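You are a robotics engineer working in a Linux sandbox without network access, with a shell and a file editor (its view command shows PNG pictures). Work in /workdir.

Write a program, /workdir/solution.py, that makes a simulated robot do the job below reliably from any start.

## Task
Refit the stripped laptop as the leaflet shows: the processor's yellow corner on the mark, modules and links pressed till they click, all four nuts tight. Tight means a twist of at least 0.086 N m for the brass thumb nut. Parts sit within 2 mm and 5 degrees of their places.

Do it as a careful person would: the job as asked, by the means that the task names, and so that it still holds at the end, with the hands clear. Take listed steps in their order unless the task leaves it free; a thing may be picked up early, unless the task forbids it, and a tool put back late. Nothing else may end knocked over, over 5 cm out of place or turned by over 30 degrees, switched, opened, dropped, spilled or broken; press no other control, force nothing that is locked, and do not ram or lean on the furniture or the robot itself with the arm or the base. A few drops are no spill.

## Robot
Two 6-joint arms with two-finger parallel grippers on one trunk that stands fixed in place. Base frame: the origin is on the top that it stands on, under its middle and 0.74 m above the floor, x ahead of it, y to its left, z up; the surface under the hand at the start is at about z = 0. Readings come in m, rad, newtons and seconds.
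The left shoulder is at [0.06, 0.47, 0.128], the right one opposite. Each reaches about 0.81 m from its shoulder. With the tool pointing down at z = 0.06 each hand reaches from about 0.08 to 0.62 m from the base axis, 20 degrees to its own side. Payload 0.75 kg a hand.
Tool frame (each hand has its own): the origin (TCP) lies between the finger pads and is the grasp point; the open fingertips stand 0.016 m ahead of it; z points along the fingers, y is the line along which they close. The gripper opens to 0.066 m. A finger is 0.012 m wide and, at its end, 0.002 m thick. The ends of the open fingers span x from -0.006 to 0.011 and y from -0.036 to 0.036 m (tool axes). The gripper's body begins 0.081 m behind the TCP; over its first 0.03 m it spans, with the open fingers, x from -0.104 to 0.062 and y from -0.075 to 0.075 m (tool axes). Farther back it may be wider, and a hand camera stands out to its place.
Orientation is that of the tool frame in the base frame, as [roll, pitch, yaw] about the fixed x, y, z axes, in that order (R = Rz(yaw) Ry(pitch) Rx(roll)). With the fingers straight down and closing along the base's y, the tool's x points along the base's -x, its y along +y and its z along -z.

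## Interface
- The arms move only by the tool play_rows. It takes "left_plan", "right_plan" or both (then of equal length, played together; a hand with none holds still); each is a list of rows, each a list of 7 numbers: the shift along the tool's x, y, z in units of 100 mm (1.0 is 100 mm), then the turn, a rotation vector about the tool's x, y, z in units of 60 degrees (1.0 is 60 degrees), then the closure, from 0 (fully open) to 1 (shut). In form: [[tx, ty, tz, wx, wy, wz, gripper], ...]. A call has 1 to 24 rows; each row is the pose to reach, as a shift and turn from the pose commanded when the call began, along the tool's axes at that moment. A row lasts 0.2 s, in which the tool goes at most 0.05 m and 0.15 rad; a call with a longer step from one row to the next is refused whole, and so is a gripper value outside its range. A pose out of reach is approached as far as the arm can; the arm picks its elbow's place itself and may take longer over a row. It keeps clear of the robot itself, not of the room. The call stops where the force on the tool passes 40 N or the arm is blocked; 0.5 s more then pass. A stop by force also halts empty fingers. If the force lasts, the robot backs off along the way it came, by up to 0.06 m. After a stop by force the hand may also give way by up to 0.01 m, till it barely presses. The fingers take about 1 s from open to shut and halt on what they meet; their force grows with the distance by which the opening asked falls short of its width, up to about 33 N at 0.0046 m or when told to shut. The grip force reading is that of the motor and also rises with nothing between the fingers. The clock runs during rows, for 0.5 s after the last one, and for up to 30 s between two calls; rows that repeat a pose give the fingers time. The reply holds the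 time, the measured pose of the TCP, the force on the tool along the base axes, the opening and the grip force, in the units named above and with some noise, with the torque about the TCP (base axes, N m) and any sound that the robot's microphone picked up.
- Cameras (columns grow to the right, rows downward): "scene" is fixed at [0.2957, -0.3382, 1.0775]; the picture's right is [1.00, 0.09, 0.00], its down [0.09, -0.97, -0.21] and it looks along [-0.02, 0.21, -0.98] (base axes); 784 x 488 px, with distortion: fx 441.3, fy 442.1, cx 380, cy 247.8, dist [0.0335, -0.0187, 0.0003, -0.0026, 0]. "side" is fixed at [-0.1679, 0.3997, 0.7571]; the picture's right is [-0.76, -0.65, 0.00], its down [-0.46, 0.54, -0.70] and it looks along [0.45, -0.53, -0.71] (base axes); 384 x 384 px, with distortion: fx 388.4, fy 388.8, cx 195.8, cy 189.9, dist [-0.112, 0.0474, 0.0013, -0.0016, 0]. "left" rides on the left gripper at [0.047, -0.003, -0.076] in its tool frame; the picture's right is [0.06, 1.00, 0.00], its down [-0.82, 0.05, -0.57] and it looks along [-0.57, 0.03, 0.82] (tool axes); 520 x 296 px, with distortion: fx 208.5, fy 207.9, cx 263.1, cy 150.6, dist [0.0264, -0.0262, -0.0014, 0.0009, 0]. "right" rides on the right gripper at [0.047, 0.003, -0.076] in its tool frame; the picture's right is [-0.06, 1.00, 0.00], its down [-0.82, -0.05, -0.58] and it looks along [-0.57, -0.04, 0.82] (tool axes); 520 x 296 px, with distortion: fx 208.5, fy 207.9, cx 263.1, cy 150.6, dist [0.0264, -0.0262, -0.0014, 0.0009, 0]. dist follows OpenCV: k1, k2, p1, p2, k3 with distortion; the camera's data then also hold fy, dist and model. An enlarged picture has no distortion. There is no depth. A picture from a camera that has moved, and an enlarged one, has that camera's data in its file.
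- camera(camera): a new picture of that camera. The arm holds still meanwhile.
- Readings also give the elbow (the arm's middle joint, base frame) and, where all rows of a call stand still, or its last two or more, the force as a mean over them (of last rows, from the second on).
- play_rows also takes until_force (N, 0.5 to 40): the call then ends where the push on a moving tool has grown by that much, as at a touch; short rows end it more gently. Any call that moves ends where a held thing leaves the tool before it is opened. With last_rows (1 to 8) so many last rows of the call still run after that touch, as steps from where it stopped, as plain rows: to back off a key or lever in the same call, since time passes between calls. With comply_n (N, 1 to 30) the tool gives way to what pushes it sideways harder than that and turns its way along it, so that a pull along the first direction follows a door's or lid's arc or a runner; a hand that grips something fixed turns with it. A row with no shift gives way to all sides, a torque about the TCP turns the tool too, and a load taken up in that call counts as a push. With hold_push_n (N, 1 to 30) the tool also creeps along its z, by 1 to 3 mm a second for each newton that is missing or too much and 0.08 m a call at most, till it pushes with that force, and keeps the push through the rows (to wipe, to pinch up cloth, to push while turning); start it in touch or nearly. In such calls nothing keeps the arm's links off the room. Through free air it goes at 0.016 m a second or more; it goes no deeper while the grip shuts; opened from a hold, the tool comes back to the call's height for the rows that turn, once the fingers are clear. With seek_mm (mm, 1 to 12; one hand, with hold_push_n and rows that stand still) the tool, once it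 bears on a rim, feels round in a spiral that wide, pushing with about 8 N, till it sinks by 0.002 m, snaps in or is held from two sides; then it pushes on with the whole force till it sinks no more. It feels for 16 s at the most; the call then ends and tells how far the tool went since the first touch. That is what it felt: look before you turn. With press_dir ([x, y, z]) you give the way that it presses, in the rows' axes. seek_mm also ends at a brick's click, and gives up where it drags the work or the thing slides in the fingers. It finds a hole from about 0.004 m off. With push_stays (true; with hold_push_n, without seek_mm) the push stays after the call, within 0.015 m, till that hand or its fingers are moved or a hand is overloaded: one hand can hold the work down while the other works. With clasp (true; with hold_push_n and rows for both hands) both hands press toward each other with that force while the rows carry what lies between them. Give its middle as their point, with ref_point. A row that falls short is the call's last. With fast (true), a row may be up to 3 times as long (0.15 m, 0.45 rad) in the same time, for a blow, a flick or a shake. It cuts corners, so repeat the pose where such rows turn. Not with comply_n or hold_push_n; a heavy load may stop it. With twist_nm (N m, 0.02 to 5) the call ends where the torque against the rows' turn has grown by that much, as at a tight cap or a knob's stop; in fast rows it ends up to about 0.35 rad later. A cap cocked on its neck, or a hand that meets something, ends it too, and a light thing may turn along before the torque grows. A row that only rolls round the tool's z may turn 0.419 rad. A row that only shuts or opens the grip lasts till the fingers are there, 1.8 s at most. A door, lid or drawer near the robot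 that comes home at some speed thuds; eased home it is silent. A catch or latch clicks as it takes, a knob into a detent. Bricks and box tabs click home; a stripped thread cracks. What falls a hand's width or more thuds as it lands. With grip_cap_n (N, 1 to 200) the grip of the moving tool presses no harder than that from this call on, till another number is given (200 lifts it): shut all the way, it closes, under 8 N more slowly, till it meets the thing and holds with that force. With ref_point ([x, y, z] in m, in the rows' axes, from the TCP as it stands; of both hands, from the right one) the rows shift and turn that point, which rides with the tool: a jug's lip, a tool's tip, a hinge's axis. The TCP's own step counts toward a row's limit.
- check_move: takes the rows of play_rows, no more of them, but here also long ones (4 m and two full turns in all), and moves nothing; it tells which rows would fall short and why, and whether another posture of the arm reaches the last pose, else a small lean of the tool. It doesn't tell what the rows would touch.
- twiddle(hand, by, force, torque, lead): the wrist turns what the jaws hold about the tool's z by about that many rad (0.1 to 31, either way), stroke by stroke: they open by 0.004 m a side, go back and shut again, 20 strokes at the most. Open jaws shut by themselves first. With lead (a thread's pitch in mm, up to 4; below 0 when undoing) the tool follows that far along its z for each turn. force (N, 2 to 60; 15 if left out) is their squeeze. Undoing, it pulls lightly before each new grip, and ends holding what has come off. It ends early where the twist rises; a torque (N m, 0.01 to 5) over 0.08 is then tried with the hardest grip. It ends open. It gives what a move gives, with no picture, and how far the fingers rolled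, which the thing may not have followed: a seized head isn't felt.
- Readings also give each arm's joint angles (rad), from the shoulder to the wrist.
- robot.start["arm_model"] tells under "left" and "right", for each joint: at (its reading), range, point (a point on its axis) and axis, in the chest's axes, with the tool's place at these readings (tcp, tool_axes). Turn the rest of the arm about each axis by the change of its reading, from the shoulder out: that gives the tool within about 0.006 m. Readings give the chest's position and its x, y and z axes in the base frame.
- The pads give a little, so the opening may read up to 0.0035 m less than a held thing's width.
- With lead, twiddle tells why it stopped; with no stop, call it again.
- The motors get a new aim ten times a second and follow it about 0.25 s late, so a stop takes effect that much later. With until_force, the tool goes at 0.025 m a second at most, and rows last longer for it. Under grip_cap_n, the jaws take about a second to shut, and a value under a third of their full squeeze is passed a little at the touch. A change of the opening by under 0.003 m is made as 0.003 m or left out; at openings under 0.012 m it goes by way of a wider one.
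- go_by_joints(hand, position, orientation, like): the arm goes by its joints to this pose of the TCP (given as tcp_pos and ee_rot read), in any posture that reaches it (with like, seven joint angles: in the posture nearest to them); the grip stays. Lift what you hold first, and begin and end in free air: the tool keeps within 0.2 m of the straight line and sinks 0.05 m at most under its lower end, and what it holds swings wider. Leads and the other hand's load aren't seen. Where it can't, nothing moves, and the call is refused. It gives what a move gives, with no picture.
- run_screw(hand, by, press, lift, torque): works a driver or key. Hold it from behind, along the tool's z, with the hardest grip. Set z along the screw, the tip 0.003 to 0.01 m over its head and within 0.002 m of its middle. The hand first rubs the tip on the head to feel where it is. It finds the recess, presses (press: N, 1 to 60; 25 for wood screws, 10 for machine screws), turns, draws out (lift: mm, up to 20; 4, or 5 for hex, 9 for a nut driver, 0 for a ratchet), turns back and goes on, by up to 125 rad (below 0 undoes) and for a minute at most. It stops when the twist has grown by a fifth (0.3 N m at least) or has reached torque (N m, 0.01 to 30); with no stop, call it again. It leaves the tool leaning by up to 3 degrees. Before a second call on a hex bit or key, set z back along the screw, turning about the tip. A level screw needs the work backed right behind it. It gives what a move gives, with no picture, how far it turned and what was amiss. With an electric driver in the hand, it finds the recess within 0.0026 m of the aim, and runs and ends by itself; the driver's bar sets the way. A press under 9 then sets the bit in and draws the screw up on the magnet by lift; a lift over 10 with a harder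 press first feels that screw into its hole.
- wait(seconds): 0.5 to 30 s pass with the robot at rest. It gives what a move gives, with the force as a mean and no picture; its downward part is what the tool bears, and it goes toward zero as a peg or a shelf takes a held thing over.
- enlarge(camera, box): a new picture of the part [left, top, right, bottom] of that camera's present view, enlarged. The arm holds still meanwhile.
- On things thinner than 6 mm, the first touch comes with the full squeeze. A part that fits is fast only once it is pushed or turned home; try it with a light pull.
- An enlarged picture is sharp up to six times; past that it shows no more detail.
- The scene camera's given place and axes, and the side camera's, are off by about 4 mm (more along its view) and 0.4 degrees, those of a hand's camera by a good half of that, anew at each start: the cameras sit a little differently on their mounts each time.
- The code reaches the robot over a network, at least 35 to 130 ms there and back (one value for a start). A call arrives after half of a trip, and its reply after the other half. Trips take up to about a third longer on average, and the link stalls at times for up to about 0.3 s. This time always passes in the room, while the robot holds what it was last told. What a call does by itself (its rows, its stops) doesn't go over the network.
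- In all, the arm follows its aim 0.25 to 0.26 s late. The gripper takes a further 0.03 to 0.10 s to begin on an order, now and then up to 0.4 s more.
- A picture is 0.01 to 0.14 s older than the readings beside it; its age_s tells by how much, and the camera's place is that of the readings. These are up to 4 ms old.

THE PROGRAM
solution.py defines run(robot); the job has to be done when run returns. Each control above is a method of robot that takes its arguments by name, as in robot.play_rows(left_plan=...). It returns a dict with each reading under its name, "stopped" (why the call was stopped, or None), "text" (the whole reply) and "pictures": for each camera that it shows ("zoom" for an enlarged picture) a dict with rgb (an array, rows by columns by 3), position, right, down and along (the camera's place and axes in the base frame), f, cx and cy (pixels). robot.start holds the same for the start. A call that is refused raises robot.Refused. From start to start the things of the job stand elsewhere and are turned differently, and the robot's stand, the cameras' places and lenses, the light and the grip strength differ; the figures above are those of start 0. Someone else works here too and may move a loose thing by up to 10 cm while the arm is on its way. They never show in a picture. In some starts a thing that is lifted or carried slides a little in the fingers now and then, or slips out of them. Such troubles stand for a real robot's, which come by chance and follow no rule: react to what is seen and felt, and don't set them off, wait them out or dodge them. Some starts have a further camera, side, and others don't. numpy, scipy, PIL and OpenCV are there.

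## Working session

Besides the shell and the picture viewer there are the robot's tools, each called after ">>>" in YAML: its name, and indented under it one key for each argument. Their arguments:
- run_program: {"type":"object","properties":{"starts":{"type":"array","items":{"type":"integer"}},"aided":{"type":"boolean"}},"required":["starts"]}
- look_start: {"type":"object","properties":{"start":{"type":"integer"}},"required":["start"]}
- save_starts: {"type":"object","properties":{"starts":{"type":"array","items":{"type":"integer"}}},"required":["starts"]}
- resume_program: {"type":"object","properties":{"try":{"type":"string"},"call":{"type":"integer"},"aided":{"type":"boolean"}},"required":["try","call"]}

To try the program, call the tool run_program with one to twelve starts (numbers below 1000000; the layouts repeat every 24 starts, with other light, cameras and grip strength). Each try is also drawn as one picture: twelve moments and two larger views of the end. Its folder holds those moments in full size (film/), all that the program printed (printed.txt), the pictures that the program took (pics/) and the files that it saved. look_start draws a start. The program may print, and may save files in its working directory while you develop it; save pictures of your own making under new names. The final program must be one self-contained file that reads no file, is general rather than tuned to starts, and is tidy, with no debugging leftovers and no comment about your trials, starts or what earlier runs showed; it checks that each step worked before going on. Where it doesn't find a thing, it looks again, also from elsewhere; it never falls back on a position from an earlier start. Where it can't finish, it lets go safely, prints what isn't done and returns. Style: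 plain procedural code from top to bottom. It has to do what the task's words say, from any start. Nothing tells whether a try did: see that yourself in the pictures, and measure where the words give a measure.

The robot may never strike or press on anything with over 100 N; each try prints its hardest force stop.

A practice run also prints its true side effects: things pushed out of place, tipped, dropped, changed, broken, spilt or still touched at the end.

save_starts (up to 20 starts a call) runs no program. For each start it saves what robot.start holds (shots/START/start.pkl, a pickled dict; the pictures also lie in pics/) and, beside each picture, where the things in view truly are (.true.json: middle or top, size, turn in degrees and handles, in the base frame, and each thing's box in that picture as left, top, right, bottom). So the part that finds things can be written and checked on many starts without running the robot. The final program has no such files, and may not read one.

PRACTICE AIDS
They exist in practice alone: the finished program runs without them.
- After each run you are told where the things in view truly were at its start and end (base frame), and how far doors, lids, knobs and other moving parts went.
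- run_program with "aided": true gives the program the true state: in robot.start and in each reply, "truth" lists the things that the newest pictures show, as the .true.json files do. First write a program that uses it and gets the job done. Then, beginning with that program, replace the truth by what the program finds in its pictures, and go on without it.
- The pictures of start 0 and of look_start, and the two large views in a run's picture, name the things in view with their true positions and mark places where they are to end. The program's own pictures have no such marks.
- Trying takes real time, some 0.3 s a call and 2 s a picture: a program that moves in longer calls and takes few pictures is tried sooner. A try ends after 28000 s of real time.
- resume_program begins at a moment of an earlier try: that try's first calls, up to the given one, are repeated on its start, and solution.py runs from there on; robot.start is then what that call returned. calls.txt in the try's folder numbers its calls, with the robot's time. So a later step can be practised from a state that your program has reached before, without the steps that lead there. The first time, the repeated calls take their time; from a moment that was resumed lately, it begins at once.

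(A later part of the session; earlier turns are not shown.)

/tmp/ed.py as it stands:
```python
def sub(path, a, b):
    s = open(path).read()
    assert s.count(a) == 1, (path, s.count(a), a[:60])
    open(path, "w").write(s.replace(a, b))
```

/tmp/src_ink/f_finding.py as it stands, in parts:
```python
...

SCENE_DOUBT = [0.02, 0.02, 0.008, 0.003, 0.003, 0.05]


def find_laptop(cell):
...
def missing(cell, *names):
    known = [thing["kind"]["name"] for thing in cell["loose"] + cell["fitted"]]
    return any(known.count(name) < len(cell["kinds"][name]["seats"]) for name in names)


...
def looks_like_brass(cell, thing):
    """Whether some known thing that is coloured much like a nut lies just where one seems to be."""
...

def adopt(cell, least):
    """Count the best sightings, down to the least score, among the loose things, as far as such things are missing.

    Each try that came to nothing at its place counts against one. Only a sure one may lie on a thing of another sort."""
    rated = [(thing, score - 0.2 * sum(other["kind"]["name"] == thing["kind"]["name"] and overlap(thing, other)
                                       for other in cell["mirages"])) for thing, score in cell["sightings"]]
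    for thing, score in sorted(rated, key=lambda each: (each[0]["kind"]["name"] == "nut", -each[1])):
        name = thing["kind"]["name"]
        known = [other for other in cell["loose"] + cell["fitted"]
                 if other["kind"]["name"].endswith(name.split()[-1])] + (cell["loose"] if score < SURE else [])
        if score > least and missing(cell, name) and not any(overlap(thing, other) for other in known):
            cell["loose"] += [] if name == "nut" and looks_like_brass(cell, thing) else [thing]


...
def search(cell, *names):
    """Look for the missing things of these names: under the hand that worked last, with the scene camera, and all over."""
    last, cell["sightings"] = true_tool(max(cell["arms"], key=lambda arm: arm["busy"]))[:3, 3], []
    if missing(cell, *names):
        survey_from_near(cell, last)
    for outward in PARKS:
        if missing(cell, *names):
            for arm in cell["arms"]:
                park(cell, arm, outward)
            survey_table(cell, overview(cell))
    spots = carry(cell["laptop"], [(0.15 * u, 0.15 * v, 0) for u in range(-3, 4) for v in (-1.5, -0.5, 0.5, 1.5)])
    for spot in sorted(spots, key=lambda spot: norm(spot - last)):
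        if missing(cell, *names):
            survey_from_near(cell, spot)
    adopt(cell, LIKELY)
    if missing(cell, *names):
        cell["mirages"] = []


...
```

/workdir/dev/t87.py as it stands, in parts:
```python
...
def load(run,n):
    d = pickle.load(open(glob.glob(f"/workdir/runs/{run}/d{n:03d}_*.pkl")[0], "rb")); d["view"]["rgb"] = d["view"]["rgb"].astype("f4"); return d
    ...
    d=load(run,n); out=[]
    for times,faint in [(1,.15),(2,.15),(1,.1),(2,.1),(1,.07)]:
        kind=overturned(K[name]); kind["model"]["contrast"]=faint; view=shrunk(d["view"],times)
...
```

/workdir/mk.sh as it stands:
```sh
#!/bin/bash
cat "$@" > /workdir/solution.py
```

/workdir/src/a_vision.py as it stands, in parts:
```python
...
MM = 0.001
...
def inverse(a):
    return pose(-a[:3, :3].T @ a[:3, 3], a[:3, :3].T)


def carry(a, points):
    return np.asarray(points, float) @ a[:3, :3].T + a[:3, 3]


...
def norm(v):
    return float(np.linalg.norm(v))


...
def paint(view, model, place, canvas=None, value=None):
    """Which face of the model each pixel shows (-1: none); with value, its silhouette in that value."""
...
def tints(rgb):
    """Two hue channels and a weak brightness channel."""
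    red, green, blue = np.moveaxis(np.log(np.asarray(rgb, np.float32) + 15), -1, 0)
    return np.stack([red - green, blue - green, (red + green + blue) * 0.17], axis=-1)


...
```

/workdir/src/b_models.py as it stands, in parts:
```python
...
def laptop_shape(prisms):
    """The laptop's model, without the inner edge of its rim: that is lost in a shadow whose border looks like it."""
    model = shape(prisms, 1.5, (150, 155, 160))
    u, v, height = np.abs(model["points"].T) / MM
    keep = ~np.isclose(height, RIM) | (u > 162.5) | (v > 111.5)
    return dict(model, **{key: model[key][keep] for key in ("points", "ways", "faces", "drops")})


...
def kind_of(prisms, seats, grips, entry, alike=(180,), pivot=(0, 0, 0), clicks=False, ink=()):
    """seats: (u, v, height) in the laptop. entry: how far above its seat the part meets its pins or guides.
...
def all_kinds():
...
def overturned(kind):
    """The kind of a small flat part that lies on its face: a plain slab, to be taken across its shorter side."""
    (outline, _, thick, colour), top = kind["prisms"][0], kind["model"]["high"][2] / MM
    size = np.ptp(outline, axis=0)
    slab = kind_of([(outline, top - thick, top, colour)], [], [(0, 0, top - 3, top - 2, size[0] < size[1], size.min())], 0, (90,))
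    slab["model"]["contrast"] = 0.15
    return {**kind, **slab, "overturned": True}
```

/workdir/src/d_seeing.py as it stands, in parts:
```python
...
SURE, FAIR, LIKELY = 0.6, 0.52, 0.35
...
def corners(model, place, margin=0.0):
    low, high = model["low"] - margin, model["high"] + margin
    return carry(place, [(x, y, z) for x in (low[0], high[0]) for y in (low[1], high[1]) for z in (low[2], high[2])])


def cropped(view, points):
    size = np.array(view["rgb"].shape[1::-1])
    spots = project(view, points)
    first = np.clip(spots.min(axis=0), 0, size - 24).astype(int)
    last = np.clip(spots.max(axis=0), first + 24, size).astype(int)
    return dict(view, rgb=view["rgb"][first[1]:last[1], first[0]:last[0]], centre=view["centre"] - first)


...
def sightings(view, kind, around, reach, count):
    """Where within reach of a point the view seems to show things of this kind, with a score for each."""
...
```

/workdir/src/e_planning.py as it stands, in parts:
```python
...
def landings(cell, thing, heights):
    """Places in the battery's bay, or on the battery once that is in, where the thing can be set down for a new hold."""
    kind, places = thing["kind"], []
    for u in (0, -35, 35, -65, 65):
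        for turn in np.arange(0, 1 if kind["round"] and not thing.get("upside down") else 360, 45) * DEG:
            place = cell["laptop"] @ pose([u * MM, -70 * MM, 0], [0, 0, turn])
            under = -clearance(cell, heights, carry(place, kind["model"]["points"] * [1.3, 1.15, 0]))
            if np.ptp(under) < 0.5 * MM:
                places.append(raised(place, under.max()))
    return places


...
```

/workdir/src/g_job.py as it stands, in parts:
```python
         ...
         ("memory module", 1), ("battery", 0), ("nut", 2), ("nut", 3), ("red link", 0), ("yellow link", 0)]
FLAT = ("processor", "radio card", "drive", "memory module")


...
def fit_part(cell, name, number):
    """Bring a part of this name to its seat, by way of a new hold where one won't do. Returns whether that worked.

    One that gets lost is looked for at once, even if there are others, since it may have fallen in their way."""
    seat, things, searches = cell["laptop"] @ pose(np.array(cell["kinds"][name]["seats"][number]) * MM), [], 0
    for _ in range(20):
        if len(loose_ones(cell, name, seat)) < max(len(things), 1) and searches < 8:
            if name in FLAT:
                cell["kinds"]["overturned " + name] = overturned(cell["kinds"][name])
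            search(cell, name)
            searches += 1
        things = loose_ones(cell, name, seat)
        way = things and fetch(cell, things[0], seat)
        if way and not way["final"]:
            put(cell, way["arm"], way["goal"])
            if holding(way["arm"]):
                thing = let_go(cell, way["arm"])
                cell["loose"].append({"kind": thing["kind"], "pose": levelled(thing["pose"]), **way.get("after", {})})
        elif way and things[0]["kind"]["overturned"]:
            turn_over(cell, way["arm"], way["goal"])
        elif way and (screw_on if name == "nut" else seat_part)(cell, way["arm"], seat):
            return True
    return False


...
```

View /tmp/a.jpg

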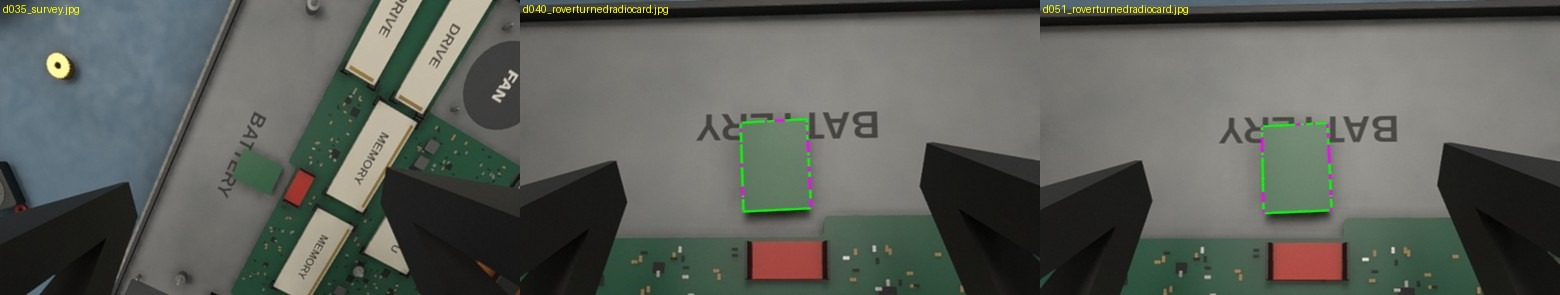

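```bash
cd /workdir && cat > /tmp/e4.py <<'EOF'
exec(open("/tmp/ed.py").read())
sub("src/b_models.py", '''    size = np.ptp(outline, axis=0)
    slab = kind_of([(outline, top - thick, top, colour)], [], [(0, 0, top - 3, top - 2, size[0] < size[1], size.min())], 0, (90,))
    slab["model"]["contrast"] = 0.15
''', '''    wide, deep = np.ptp(outline, axis=0)
    slab = kind_of([(outline, top - thick, top, np.add(colour, 18))], [], [(0, 0, top - 3, top - 2, False, deep)], 0, (90,))
    slab["model"]["contrast"] = 0.1
''')
sub("src/b_models.py", "    wide, deep = np.ptp(outline, axis=0)\n", "    deep = np.ptp(outline[:, 1])\n")
sub("src/b_models.py", "a plain slab, to be taken across its shorter side.", "a plain and glossy slab, whose edges may be faint.")
EOF
python /tmp/e4.py && sed -i 's/\[(1,.15),(2,.15),(1,.1),(2,.1),(1,.07)\]/[(1,.1)]/' dev/t87.py && python dev/t87.py && python dev/t86.py | sed 's/np.float64//g' | grep True; cat > dev/t88.py <<'EOF'
import sys, glob, pickle
exec("".join(open(f).read() for f in sorted(glob.glob("/workdir/src/[a-y]_*.py"))))
K = all_kinds()
# overturned scores in hand surveys and scene overviews
for run,n in [("036_start12",35),("036_start12",38),("036_start12",48),("035_start12",36),("035_start12",84),("035_start3",49),("035_start3",95),("036_start3",39)]:
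    d = pickle.load(open(glob.glob(f"/workdir/runs/{run}/d{n:03d}_*.pkl")[0], "rb")); d["view"]["rgb"] = d["view"]["rgb"].astype("f4")
    L = inverse(pickle.loads(d["cell"])["laptop"])
    for name in ("processor","radio card","drive","memory module"):
        print(run,n,name[:5],[(((L@p)[:3,3]/MM).round().astype(int).tolist(),round(float(s),2)) for p,s in sightings(d["view"],overturned(K[name]),*d["args"]) if s>0.33],flush=True)
EOF
python dev/t88.py | grep -v "\[\]"
```

```text
036_start12 40 radio  0.51(z17 d0.35)
036_start12 51 radio  0.46(z19 d0.35)
036_start3 37 proces 0.53(z17 d0.23)
035_start3 54 radio  0.50(z17 d0.29)
035_start12 45 proces 0.64(z17 d0.26)
035_start12 57 proces 0.62(z17 d0.27)
035_start12 107 radio  0.64(z17 d0.20)
035_start12 141 drive 0.72(z21 d0.08)
035_start3 117 memory 0.68(z29 d0.13)
036_start3 41 proces 0.42(z15 d0.54)
035_start3 100 drive 0.40(z17 d0.18)
035_start3 121 memory 0.61(z23 d0.16)
035_start3 129 memory 0.69(z10 d0.07)
035_start3 137 memory 0.68(z22 d0.11)
035_start12 131 radio  0.41(z19 d0.59)
035_start3 78 radio  0.25(z18 d0.61)
167 processor True [([350.0, -76.0, 18.0], (0.52)), ([315.0, 5.0, 8.0], (0.19))]
167 radio card True [([272.0, 48.0, 9.0], (0.78)), ([290.0, -93.0, 9.0], (0.26))]
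167 drive True [([321.0, -23.0, 13.0], (0.47)), ([341.0, -18.0, 20.0], (0.62))]
167 memory module True [([316.0, -102.0, 19.0], (0.35)), ([155.0, 64.0, 13.0], (-0.33))]
174 processor True [([353.0, -79.0, 10.0], (0.47)), ([283.0, -83.0, 12.0], (0.42))]
174 radio card True [([272.0, 48.0, 9.0], (0.8)), ([281.0, 0.0, 22.0], (0.23))]
174 drive True [([282.0, -23.0, 13.0], (0.52)), ([131.0, 110.0, 14.0], (-0.28))]
174 memory module True [([316.0, -102.0, 18.0], (0.35)), ([120.0, 86.0, 12.0], (-0.31))]
036_start12 35 proce [([-65, 47, 14], 0.62), ([-31, -22, 11], 0.35)]
036_start12 35 radio [([-66, -27, 10], 0.39), ([28, -16, 21], 0.36)]
036_start12 38 proce [([0, 63, 15], 0.42), ([316, 77, 8], 0.43), ([-67, 91, 7], 0.43), ([-66, 47, 8], 0.42)]
036_start12 38 radio [([3, -54, 14], 0.67), ([-67, -26, 6], 0.4), ([-73, 96, 12], 0.37), ([42, 40, 8], 0.38)]
036_start12 38 drive [([-122, 102, 17], 0.46), ([40, 250, 3], 0.58), ([125, 103, 7], 0.39), ([-153, 71, 12], 0.43)]
036_start12 38 memor [([-333, 27, 4], 0.73), ([-321, 84, 34], 0.64)]
036_start12 48 proce [([-65, 48, 13], 0.64)]
036_start12 48 radio [([-65, -27, 15], 0.4), ([4, -55, 18], 0.72)]
036_start12 48 drive [([101, -121, 13], 0.4)]
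035_start12 36 proce [([47, -56, 18], 0.68)]
035_start12 36 radio [([119, -31, 21], 0.39), ([-28, -26, 12], 0.55)]
035_start12 36 drive [([150, -74, 16], 0.39)]
035_start12 84 proce [([-60, -22, 13], 0.44)]
035_start12 84 radio [([-55, 42, 5], 0.6), ([30, -14, 12], 0.38)]
035_start12 84 drive [([-119, -24, 18], 0.63), ([-121, 13, 20], 0.59)]
035_start3 49 proce [([3, 70, -2], 0.36)]
035_start3 49 drive [([-118, -24, 19], 0.7), ([-118, 13, 21], 0.71)]
035_start3 49 memor [([-40, 10, 21], 0.34), ([42, 12, 9], 0.34)]
035_start3 95 proce [([80, -13, 1], 0.45)]
035_start3 95 radio [([120, -31, 19], 0.39), ([79, -22, 27], 0.44)]
035_start3 95 drive [([69, -68, 21], 0.57), ([69, -68, 21], 0.64)]
036_start3 39 proce [([-65, 48, 13], 0.5), ([-30, -22, 12], 0.37)]
036_start3 39 radio [([-67, -25, 11], 0.4), ([28, -16, 22], 0.39)]
036_start3 39 drive [([-117, 15, 15], 0.52)]
036_start3 39 memor [([41, 13, 10], 0.36)]
```

```bash
cd /workdir && cat > /tmp/e5.py <<'EOF'
exec(open("/tmp/ed.py").read())
sub("src/g_job.py", '''            if name in FLAT:
                cell["kinds"]["overturned " + name] = overturned(cell["kinds"][name])
''', "")
sub("src/g_job.py", '''FLAT = ("processor", "radio card", "drive", "memory module")
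''', "")
sub("src/f_finding.py", '''SCENE_DOUBT = [0.02, 0.02, 0.008, 0.003, 0.003, 0.05]
''', '''SCENE_DOUBT = [0.02, 0.02, 0.008, 0.003, 0.003, 0.05]
FLAT = ("processor", "radio card", "drive", "memory module")
''')
sub("src/f_finding.py", '''with the scene camera, and all over."""
''', '''with the scene camera, and all over.

    A flat part that is nowhere to be seen is from then on also looked for as lying on its face."""
''')
sub("src/f_finding.py", '''    adopt(cell, LIKELY)
''', '''    for name in FLAT:
        if name in names and missing(cell, name):
            cell["kinds"]["overturned " + name] = overturned(cell["kinds"][name])
    adopt(cell, LIKELY)
''')
sub("src/f_finding.py", '''def adopt(cell, least):''', '''def looks_like_laptop(cell, thing):
    """Whether the laptop's own colour accounts for a part that seems to lie on its face."""
    patch, model, bench = thing["patch"], thing["kind"]["model"], cell["bench"]
    own = paint(patch, model, thing["pose"]) >= 0
    seen, under, slab = [tints(np.median(colours, axis=0)) for colours in
                         (patch["rgb"][own], bench["colours"][paint(patch, bench, cell["laptop"])[own]], model["colours"][:1])]
    return norm(under - slab) < 0.22 or norm(seen - under) < norm(seen - slab)


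def adopt(cell, least):''')
sub("src/f_finding.py", '''            cell["loose"] += [] if name == "nut" and looks_like_brass(cell, thing) else [thing]
''', '''            false = looks_like_brass(cell, thing) if name == "nut" else thing["kind"]["overturned"] and looks_like_laptop(cell, thing)
            cell["loose"] += [] if false else [thing]
''')
EOF
python /tmp/e5.py; cat > dev/t88.py <<'EOF'
import sys, glob, pickle
exec("".join(open(f).read() for f in sorted(glob.glob("/workdir/src/[a-y]_*.py"))))
K = all_kinds()
for run,n in [("029_start48",167),("029_start48",174),("036_start12",35),("036_start12",38),("036_start12",48),("035_start12",36),("035_start12",84),("035_start12",139),("035_start12",143),("035_start3",49),("035_start3",52),("035_start3",95),("035_start3",115),("036_start3",35),("036_start3",39)]:
    d = pickle.load(open(glob.glob(f"/workdir/runs/{run}/d{n:03d}_*.pkl")[0], "rb")); d["view"]["rgb"] = d["view"]["rgb"].astype("f4")
    cell = pickle.loads(d["cell"]); cell["bench"] = laptop_shape(cell["prisms"]); L = inverse(cell["laptop"])
    for name in ("processor","radio card","drive","memory module"):
        kind = overturned(K[name])
        print(run,n,name[:5],[(((L@p)[:3,3]/MM).round().astype(int).tolist(),round(float(s),2),"x" if looks_like_laptop(cell,dict(kind=kind,pose=p,patch=cropped(d["view"],corners(kind["model"],p)))) else "OK") for p,s in sightings(d["view"],kind,*d["args"]) if s>0.45],flush=True)
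EOF
python dev/t88.py | grep -v "\[\]"
```

```text
029_start48 167 proce [([-68, 45, 18], 0.52, 'x')]
029_start48 167 radio [([-192, -33, 9], 0.78, 'OK')]
029_start48 167 drive [([-121, 17, 13], 0.47, 'x'), ([-126, 36, 20], 0.62, 'x')]
029_start48 174 proce [([-65, 48, 10], 0.47, 'x')]
029_start48 174 radio [([-192, -33, 9], 0.8, 'OK')]
029_start48 174 drive [([-121, -23, 13], 0.52, 'x')]
036_start12 35 proce [([-65, 47, 14], 0.62, 'x')]
036_start12 38 radio [([3, -54, 14], 0.67, 'OK')]
036_start12 38 drive [([-122, 102, 17], 0.46, 'x'), ([40, 250, 3], 0.58, 'OK')]
036_start12 38 memor [([-333, 27, 4], 0.73, 'OK'), ([-321, 84, 34], 0.64, 'OK')]
036_start12 48 proce [([-65, 48, 13], 0.64, 'x')]
036_start12 48 radio [([4, -55, 18], 0.72, 'OK')]
035_start12 36 proce [([47, -56, 18], 0.68, 'OK')]
035_start12 36 radio [([-28, -26, 12], 0.55, 'x')]
035_start12 84 radio [([-55, 42, 5], 0.6, 'x')]
035_start12 84 drive [([-119, -24, 18], 0.63, 'x'), ([-121, 13, 20], 0.59, 'x')]
035_start12 139 proce [([-66, 48, 13], 0.61, 'x'), ([48, -56, 17], 0.65, 'OK')]
035_start12 139 radio [([-81, -69, 15], 0.72, 'OK')]
035_start12 139 drive [([2, -72, 21], 0.78, 'OK'), ([2, -72, 21], 0.78, 'OK')]
035_start12 143 proce [([-65, 47, 14], 0.6, 'x')]
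035_start12 143 drive [([-119, -24, 18], 0.47, 'x'), ([-119, 14, 18], 0.63, 'x')]
035_start3 49 drive [([-118, -24, 19], 0.7, 'x'), ([-118, 13, 21], 0.71, 'x')]
035_start3 52 proce [([-67, 92, 9], 0.48, 'x')]
035_start3 52 radio [([-75, -51, 11], 0.71, 'OK')]
035_start3 52 drive [([-30, -301, 2], 0.45, 'OK'), ([-123, 101, 15], 0.5, 'x')]
035_start3 52 memor [([-326, 23, 19], 0.58, 'OK'), ([-327, 86, 16], 0.7, 'OK')]
035_start3 95 drive [([69, -68, 21], 0.57, 'OK'), ([69, -68, 21], 0.64, 'OK')]
035_start3 115 drive [([-118, -23, 19], 0.71, 'x')]
035_start3 115 memor [([-78, -64, 28], 0.71, 'OK'), ([-85, -64, 34], 0.54, 'OK')]
036_start3 35 proce [([9, -74, 19], 0.63, 'OK'), ([-66, 48, 13], 0.49, 'x')]
036_start3 39 proce [([-65, 48, 13], 0.5, 'x')]
036_start3 39 drive [([-117, 15, 15], 0.52, 'x')]
```

```bash
cd /workdir && cat > /tmp/e6.py <<'EOF'
exec(open("/tmp/ed.py").read())
sub("src/f_finding.py", '''            false = looks_like_brass(cell, thing) if name == "nut" else thing["kind"]["overturned"] and looks_like_laptop(cell, thing)
            cell["loose"] += [] if false else [thing]
''', '''            mistaken = name == "nut" and looks_like_brass(cell, thing)
            if not (mistaken or thing["kind"]["overturned"] and looks_like_laptop(cell, thing)):
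                cell["loose"].append(thing)
''')
EOF
python /tmp/e6.py; awk 'length>132{print FILENAME": "FNR": "length}' src/*.py; ./dbg.sh '
ORDER[:] = [("memory module", 0)] if START % 2 else [("radio card", 0)]
_fp = fit_part
def _flip(cell, thing, seat):
    heights = relief(cell, thing)
    way = best_way(cell, thing, thing["pose"], topplings(cell, thing, heights), heights, STEEP)
    return way and dict(way, final=True)
def fit_part(cell, name, number):
    seat = cell["laptop"] @ pose(np.array(cell["kinds"][name]["seats"][number]) * MM)
    things = loose_ones(cell, name, seat)
    if things:
        th = things[0]; keep = plan
        globals()["plan"] = _flip
        way = fetch(cell, th, seat)
        globals()["plan"] = keep
        log("FLIP", name, bool(way), way and _p(way["goal"]))
        if way:
            turn_over(cell, way["arm"], way["goal"])
            _save("dropped", look(cell, way["arm"]))
            log("FLIPPED", _truth(name, way["goal"]))
            if name == "memory module":
                cell["fitted"] += [t for t in cell["loose"] if t["kind"]["name"] == name]
                cell["loose"] = [t for t in cell["loose"] if t["kind"]["name"] != name]
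    r = _fp(cell, name, number)
    if not r: log("GAVE UP", name)
    return r
' && sed -i 's/and searches < 8:/and searches < 5:/; s/    for _ in range(20):/    for _ in range(7):/; s/for spot in sorted(spots, key=lambda spot: norm(spot - last)):/for spot in sorted(spots, key=lambda spot: norm(spot - last))[:2]:/' solution.py; python -m py_compile solution.py
```

```text
(no output)
```

>>> run_program:
  starts: [12,5]
  aided: true

```text
start 12: the program ran to its end; ended at 333 s after 266 calls; force stops 0; side effects: none; picture: runs/037_start12/film.png
truly, at the start (base frame, m): blower fan middle [0.394, 0.191, 0.014], turned -90.0 degrees; blue marked speaker middle [0.073, 0.111, 0.006], turned 6.0 degrees; blower fan middle [0.353, -0.492, 0.011], turned 92.0 degrees; red marked speaker middle [0.067, -0.164, 0.006], turned 133.0 degrees; processor middle [0.381, -0.356, 0.017], turned -90.0 degrees; copper heat sink middle [0.464, -0.041, 0.017], turned -90.0 degrees; purple port board middle [0.306, -0.355, 0.02], turned -90.0 degrees; flat battery middle [0.474, 0.259, 0.015], turned -90.0 degrees; memory module middle [0.393, 0.289, 0.018], turned -90.0 degrees; solid state drive middle [0.473, -0.281, 0.019], turned -90.0 degrees; memory module middle [0.331, 0.289, 0.018], turned -90.0 degrees; solid state drive middle [0.473, -0.396, 0.019], turned -90.0 degrees; radio card middle [0.269, 0.289, 0.018], turned -90.0 degrees; yellow link middle [0.513, -0.424, 0.012], turned 170.0 degrees; red link middle [0.291, -0.404, 0.012], turned 56.0 degrees; brass thumb nut middle [0.136, 0.155, 0.005], turned -19.0 degrees
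truly, at the end (base frame, m): blower fan middle [0.394, 0.191, 0.014], turned -90.0 degrees; blue marked speaker middle [0.073, 0.111, 0.006], turned 6.0 degrees; blower fan middle [0.353, -0.492, 0.011], turned 92.0 degrees; red marked speaker middle [0.067, -0.164, 0.006], turned 133.0 degrees; processor middle [0.381, -0.356, 0.017], turned -90.0 degrees; copper heat sink middle [0.464, -0.041, 0.017], turned -90.0 degrees; purple port board middle [0.306, -0.355, 0.02], turned -90.0 degrees; flat battery middle [0.474, 0.259, 0.015], turned -90.0 degrees; memory module middle [0.393, 0.289, 0.018], turned -90.0 degrees; solid state drive middle [0.473, -0.281, 0.019], turned -90.0 degrees; memory module middle [0.331, 0.289, 0.018], turned -90.0 degrees; solid state drive middle [0.473, -0.396, 0.019], turned -90.0 degrees; radio card middle [0.274, -0.161, 0.025], turned -90.0 degrees; yellow link middle [0.513, -0.424, 0.012], turned 170.0 degrees; red link middle [0.291, -0.404, 0.012], turned 56.0 degrees; brass thumb nut middle [0.136, 0.155, 0.005], turned -19.0 degrees
All parts are fitted.

start 5: the program ran to its end; ended at 396 s after 271 calls; force stops 0; side effects: none; picture: runs/037_start5/film.png
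truly, at the start (base frame, m): blower fan middle [0.448, 0.193, 0.014], turned -146.0 degrees; blue marked speaker middle [0.293, 0.177, 0.014], turned -90.0 degrees; blower fan middle [0.309, -0.489, 0.011], turned 175.0 degrees; red marked speaker middle [0.238, -0.25, 0.014], turned -64.0 degrees; processor middle [0.381, -0.356, 0.017], turned -90.0 degrees; copper heat sink middle [0.464, -0.041, 0.017], turned -90.0 degrees; purple port board middle [0.306, -0.355, 0.02], turned -90.0 degrees; flat battery middle [0.542, 0.301, 0.013], turned -169.0 degrees; memory module middle [0.393, 0.289, 0.018], turned -90.0 degrees; solid state drive middle [0.473, -0.281, 0.019], turned -90.0 degrees; memory module middle [0.331, 0.289, 0.018], turned -90.0 degrees; solid state drive middle [0.473, -0.396, 0.019], turned -90.0 degrees; radio card middle [0.269, 0.289, 0.018], turned -90.0 degrees; yellow link middle [0.214, -0.404, 0.012], turned 112.0 degrees; red link middle [0.538, -0.466, 0.004], turned 132.0 degrees; brass thumb nut middle [0.07, 0.15, 0.005], turned 121.0 degrees
truly, at the end (base frame, m): blower fan middle [0.448, 0.193, 0.014], turned -146.0 degrees; blue marked speaker middle [0.293, 0.177, 0.014], turned -90.0 degrees; blower fan middle [0.309, -0.489, 0.011], turned 175.0 degrees; red marked speaker middle [0.238, -0.25, 0.014], turned -64.0 degrees; processor middle [0.381, -0.356, 0.017], turned -90.0 degrees; copper heat sink middle [0.464, -0.041, 0.017], turned -90.0 degrees; purple port board middle [0.306, -0.355, 0.02], turned -90.0 degrees; flat battery middle [0.542, 0.301, 0.013], turned -169.0 degrees; memory module middle [0.393, 0.289, 0.018], turned -90.0 degrees; solid state drive middle [0.473, -0.281, 0.019], turned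 -90.0 degrees; memory module middle [0.316, -0.001, 0.025], turned -90.0 degrees; solid state drive middle [0.473, -0.396, 0.019], turned -90.0 degrees; radio card middle [0.269, 0.289, 0.018], turned -90.0 degrees; yellow link middle [0.214, -0.404, 0.012], turned 112.0 degrees; red link middle [0.538, -0.466, 0.004], turned 132.0 degrees; brass thumb nut middle [0.07, 0.15, 0.005], turned 121.0 degrees
All parts are fitted.
```

```bash
cd /workdir; for s in 12 5; do grep -v -E "opening|travel|learn|park|match other|steer|check_move|lower|push" runs/037_start$s/log.txt | cut -c1-170 | sed -n '/FLIP /,$p' | grep -v "inspect\|settle\|put ->\|survey\|match"; echo; done; ./mk.sh src/[a-y]_*.py; python -m py_compile solution.py; python -m pyflakes solution.py 2>&1 | head; python - <<'EOF'
import ast,re
s=open('/workdir/solution.py').read(); t=ast.parse(s)
names=[n.name for n in t.body if isinstance(n,ast.FunctionDef)]+[x.id for n in t.body if isinstance(n,ast.Assign) for tg in n.targets for x in ast.walk(tg) if isinstance(x,ast.Name)]
print([n for n in names if len(re.findall(r'\b'+n+r'\b',s))<2], len(s.splitlines()), max(map(len,s.splitlines())))
EOF
sed -n 1,30p solution.py
```

```text
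  99    138  FLIP radio card True [7.1 -77.1 48.8 h135.0 t110.0]
 107    152  FLIPPED truth [236. -30.  20.] z[0.017, 0.022] yaw -109.0 tilt 180
 107    152  ===== radio card 0
 156    202       adopt redlink [365.1 -12.4 -1.4 h146.0 t0.1] [0.42]
 156    202       adopt radiocard [-93.5 14.9 25.2 h1.6 t42.7] [0.42]
 156    202   search -> True 14s
 157    202   plan radio card [-93.5 14.9 25.2 h1.6 t42.7] right lean 20 cost 0.9 final True open 28 hold [-7.9  0.  18.4] goal [120.0 -31.0 22.6 h0.0 t0.0] 0s
 163    212    recognise radiocard [-94.3 14.8 24.7 h-0.6 t59.0] s0.21 d [-0.4 -0.4 -0.7][12.4 11.  -0.5] d044_rradiocard
 163    212    recognise overturnedradiocard [-90.5 12.2 28.8 h0.2 t0.0] s0.18 d [ 0.1 -0.9  5.4][-23.8 -35.5  -1.4] d045_roverturnedradiocard
 163    212   spot -> False
 185    233        adopt overturnedradiocard [-10.7 -68.8 20.2 h160.5 t0.1] [0.66]
 185    233   search -> True 8s
 186    233   plan radio card [-10.7 -68.8 20.2 h160.5 t0.1] left lean 42 cost 2.2 final True open 38 hold [ 9.4  0.  15.6] goal [7.1 -77.1 58.8 h-45.0 t110.0] 1s
 191    246    recognise radiocard [-13.4 -66.3 37.8 h-19.1 t0.0] s0.08 d [ 3.3 -1.5 17.6][  -0.     0.1 -179.6] d050_rradiocard
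 191    246    recognise overturnedradiocard [-10.5 -68.8 16.4 h160.9 t0.2] s0.68 d [-0.2 -0.  -3.7][ 0.1 -0.2  0.3] d051_roverturnedradiocard
 191    246   spot -> True
 192    246   plan radio card [-10.5 -68.8 16.4 h160.9 t0.2] left lean 42 cost 2.0 final True open 38 hold [ 9.4  0.  15.6] goal [7.1 -77.1 58.8 h-45.0 t110.0] 1s
 205    260    grip -> True
 206    261   take -> True
 219    286        adopt radiocard [-15.1 -69.6 18.8 h-0.5 t0.0] [0.78]
 219    286   search -> True 2s
 220    286   plan radio card [-15.1 -69.6 18.8 h-0.5 t0.0] right lean 0 cost 0.4 final True open 37 hold [-6.4  0.  18.1] goal [120.0 -31.0 22.6 h0.0 t0.0] 0s
 225    295    recognise radiocard [-15.4 -69.4 18.2 h-0.5 t0.1] s0.76 d [-0.3  0.2 -0.6][-0. -0. -0.] d054_rradiocard
 225    295    recognise overturnedradiocard [-16.7 -69.6 11.9 h0.2 t7.6] s0.27 d [-1.6 -0.1 -7. ][-4.9  5.9  0.7] d055_roverturnedradiocard
 225    295   spot -> True
 226    295   plan radio card [-15.4 -69.4 18.2 h-0.5 t0.1] right lean 0 cost 0.1 final True open 37 hold [-6.4  0.  18.1] goal [120.0 -31.0 22.6 h0.0 t0.0] 0s
 239    308    grip -> True
 240    309   take -> True
 255    321    REPLY play_rows None {'heard': 'snap'}
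 262    328  RESULT radio card 0 True [120.5 -30.9 23.2 h-0.2 t0.6] truth [ 274. -161.   25.] z[0.023, 0.028] yaw -90.0 tilt 0
 262    328  put_back -> None
 264    332  put_back -> None
 266    333  END

  97    144  FLIP memory module True [-42.3 -70.0 56.7 h180.0 t110.0]
 105    158  FLIPPED truth [241.  28.  29.] z[0.017, 0.041] yaw -90.0 tilt 163
 105    158  ===== memory module 0
 123    183        adopt topplednut [-287.6 -108.4 8.0 h164.4 t0.1] [0.53]
 135    211        adopt drive [354.7 167.8 15.3 h-0.0 t0.2] [0.78]
 135    211        adopt fan [445.7 5.0 3.8 h-95.0 t9.1] [0.78]
 135    211        adopt processor [313.4 79.7 7.1 h-0.0 t0.1] [0.68]
 135    211        adopt redlink [424.7 234.2 -2.3 h-137.8 t0.1] [0.66]
 149    247       adopt portboard [313.5 2.1 12.7 h-0.1 t0.0] [0.49]
 149    247   search -> False 48s
 153    252        adopt overturnedmemorymodule [-71.6 -63.4 28.9 h-179.7 t11.3] [0.69]
 153    252   search -> True 3s
 157    252   plan memory module [-71.6 -63.4 28.9 h-179.7 t11.3] left lean 48 cost 3.7 final True open 46 hold [10.8  0.  14.8] goal [-42.3 -70.0 56.7 h-0.0 t110.0] 5s
 162    267    recognise memorymodule [-74.5 -61.7 48.5 h-0.7 t26.2] s-0.00 d [ 6.6 -1.9 18.6][-23.2  -2.1 177.2] d045_rmemorymodule
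 162    267    recognise overturnedmemorymodule [-70.3 -63.7 27.5 h-179.8 t14.6] s0.69 d [-1.6  0.4 -1.2][ 0.6 -3.4 -0.2] d046_roverturnedmemorymodule
 162    267   spot -> True
 164    267   plan memory module [-70.3 -63.7 27.5 h-179.8 t14.6] left lean 48 cost 3.2 final True open 46 hold [10.8  0.  14.8] goal [-42.3 -70.0 56.7 h-0.0 t110.0] 0s
 179    283    grip -> True
 180    285   take -> True
 192    309        adopt memorymodule [-70.9 -65.1 27.7 h-3.8 t17.1] [0.6]
 192    309   search -> True 3s
 193    309   plan memory module [-70.9 -65.1 27.7 h-3.8 t17.1] left lean 28 cost 3.0 final True open 41 hold [-20.   -2.3  18. ] goal [-40.0 11.0 22.6 h0.0 t0.0] 0s
 198    315    recognise memorymodule [-70.6 -65.0 27.4 h-3.5 t17.7] s0.80 d [ 0.4  0.1 -0.2][-1.6  0.7 -0. ] d049_rmemorymodule
 198    315    recognise overturnedmemorymodule [-71.7 -65.1 22.8 h-3.3 t14.7] s0.67 d [ 0.7 -0.1 -4.9][-2.4 -2.3  0.1] d050_roverturnedmemorymodule
 198    315   spot -> True
 201    315   plan memory module [-70.6 -65.0 27.4 h-3.5 t17.7] left lean 28 cost 3.5 final True open 41 hold [-20.   -2.3  18. ] goal [-40.0 11.0 22.6 h0.0 t0.0] 1s
 214    331    grip -> True
 215    333   take -> True
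 259    379     REPLY play_rows None {'heard': 'snap'}
 266    386  RESULT memory module 0 True [-40.0 10.7 22.4 h-0.4 t0.6] truth [316.  -1.  25.] z[0.023, 0.028] yaw -90.0 tilt 0
 266    386  put_back -> None
 269    394  put_back -> None
 271    396  END

python3.13: No module named pyflakes
[] 1770 130
"""Refit the laptop as its leaflet shows.

Parts are found by fitting their outlines to the cameras' pictures; the same fit on the laptop tells each arm's errors.
Each part is taken, checked in the fingers, laid on its seat, pressed or screwed home, and looked at once more."""
from contextlib import suppress
from itertools import product

import cv2
import numpy as np
from scipy import fft
from scipy.spatial.transform import Rotation

MM = 0.001
DEG = np.pi / 180


# ------------------------------------------------------------------ poses

def pose(place=(0, 0, 0), turn=(0, 0, 0)):
    """A 4 x 4 pose from a place and a rotation vector or matrix."""
    out = np.eye(4)
    turn = np.asarray(turn, float)
    out[:3, :3] = turn if turn.ndim == 2 else cv2.Rodrigues(turn)[0]
    out[:3, 3] = place
    return out


def inverse(a):
    return pose(-a[:3, :3].T @ a[:3, 3], a[:3, :3].T)
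```

```bash
cd /workdir && cp -r src /tmp/src_037 && (timeout 200 python dev/t21.py 0 1 2 3 4 5 6 7 8 9 10 11 > /tmp/p1.txt & timeout 200 python dev/t21.py 12 13 14 15 16 17 18 19 20 21 22 23 > /tmp/p2.txt; wait) ; cat > /tmp/e7.py <<'EOF'
exec(open("/tmp/ed.py").read())
sub("src/e_planning.py", '''    kind, places = thing["kind"], []
    for u in (0, -35''', '''    kind, places = thing["kind"], []
    footprint = np.vstack([kind["model"]["points"] * scale for scale in ([1.3, 1.15, 0], [1.15, 0, 0])])
    for u in (0, -35''')
sub("src/e_planning.py", 'carry(place, kind["model"]["points"] * [1.3, 1.15, 0]))', 'carry(place, footprint))')
EOF
python /tmp/e7.py; (timeout 200 python dev/t21.py 0 1 2 3 4 5 6 7 8 9 10 11 > /tmp/q1.txt & timeout 200 python dev/t21.py 12 13 14 15 16 17 18 19 20 21 22 23 > /tmp/q2.txt; wait); diff <(cat /tmp/p[12].txt | cut -d' ' -f1,3-) <(cat /tmp/q[12].txt | cut -d' ' -f1,3-) && echo same; wc -l /tmp/[pq][12].txt
```

```text
same
  12 /tmp/p1.txt
  12 /tmp/p2.txt
  12 /tmp/q1.txt
  12 /tmp/q2.txt
  48 total
```

```bash
cd /workdir && timeout 120 python dev/t85.py 3 "drive" "memory module" | cut -c1-150
```

```text
drive 19 at [225. 140.   8.] h-126 right lean 42 final True cost 4.0 angle 110 low 33 tip [ 15. -70.  69.] q [ 0.9  0.2  2.4  2.2  0.8 -2.7] 2.0s
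drive 2 at [ 81. 136.   8.] h-0 right lean 42 final True cost 4.6 angle 110 low 33 tip [ 16. -70.  69.] q [ 0.9  0.2  2.4  2.2  0.8 -2.7] 1.9s
drive 4 at [121. 169.   8.] h-15 right lean 42 final True cost 3.5 angle 110 low 33 tip [ 15. -70.  69.] q [ 0.9  0.2  2.4  2.2  0.8 -2.7] 1.9s
drive 18 at [222.  92.   8.] h26 right lean 42 final True cost 3.3 angle 110 low 33 tip [ 15. -70.  69.] q [ 0.9  0.2  2.4  2.2  0.8 -2.7] 0.2s
drive 16 at [ 62. 171.   8.] h-64 right lean -10 final False cost 5.1 angle 0 low 24 tip [ 31. -70.  23.] q [ 1.   0.1  2.2  0.1  0.8 -0.7] 1.8s
drive 6 at [ 63. 162.   8.] h-38 right lean 0 final False cost 5.7 angle 0 low 24 tip [ 33. -70.  22.] q [ 1.1  0.3  1.9  0.   1.  -0.5] 2.0s
drive 2 at [209. 129.   8.] h-132 right lean 48 final True cost 3.3 angle 110 low 23 tip [ 15. -70.  59.] q [ 0.9  0.2  2.4  2.1  0.7 -2.6] 0.3s
drive 9 at [201. 147.   8.] h-44 right lean 0 final False cost 6.6 angle 0 low 24 tip [ 33. -70.  22.] q [ 1.2  0.4  1.7  0.   1.1 -0.4] 1.8s
memory module 5 at [-198.  -20.    8.] h-85 left lean 42 final True cost 3.7 angle 110 low 33 tip [-16. -70.  64.] q [-1.   0.4  2.1 -2.3  0.7  2.6] 1
memory module 21 at [-245.   69.    8.] h-89 left lean 42 final True cost 4.0 angle 110 low 33 tip [-16. -70.  64.] q [-1.   0.3  2.3 -2.3  0.8  2.7] 
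memory module 4 at [-333.   21.    8.] h-152 left lean 48 final True cost 3.7 angle 110 low 23 tip [-16. -70.  54.] q [-1.1  0.4  2.1 -2.2  0.6  2.5] 
memory module 22 at [-304.   37.    8.] h43 left lean -10 final False cost 7.0 angle 0 low 21 tip [ 39. -70.  20.] q [-1.2  0.8  1.  -0.1  1.2  0.3] 1
memory module 1 at [-239.   -1.    8.] h-5 left lean 42 final True cost 3.8 angle 110 low 33 tip [-16. -70.  64.] q [-1.   0.4  2.1 -2.3  0.7  2.6] 1.
memory module 11 at [-245.   11.    8.] h-56 left lean 42 final True cost 3.7 angle 110 low 33 tip [-16. -70.  64.] q [-1.   0.4  2.1 -2.3  0.7  2.6] 
memory module 10 at [-216.   36.    8.] h134 right lean 35 final True cost 4.6 angle 110 low 33 tip [-20. -70.  64.] q [ 0.7  0.2  2.6  2.1  1.1 -2.9]
memory module 21 at [-257.   25.    8.] h77 left lean 42 final True cost 4.9 angle 110 low 33 tip [-16. -70.  64.] q [-1.   0.3  2.3 -2.3  0.8  2.7] 1
```

```bash
cd /workdir && ./mk.sh src/[a-y]_*.py && python -m py_compile solution.py && rm -rf /tmp/src_038 && cp -r src /tmp/src_038 && cp solution.py /tmp/solution_038.py && grep -n -i -E "\bopen\(|pickle|truth|debug|trial|start [0-9]|TODO" solution.py; grep -n "print(" solution.py; ls runs | grep -E "start(7[2-9]|8[0-3])$"
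```

```text
649:    print(f"A {arm['held']['kind']['name']} has slipped out of the {arm['hand']} hand.")
1765:        print("The robot refused a call:", refusal)
1771:    print("Not done: " + "; ".join(left) if left else "All parts are fitted.")
```

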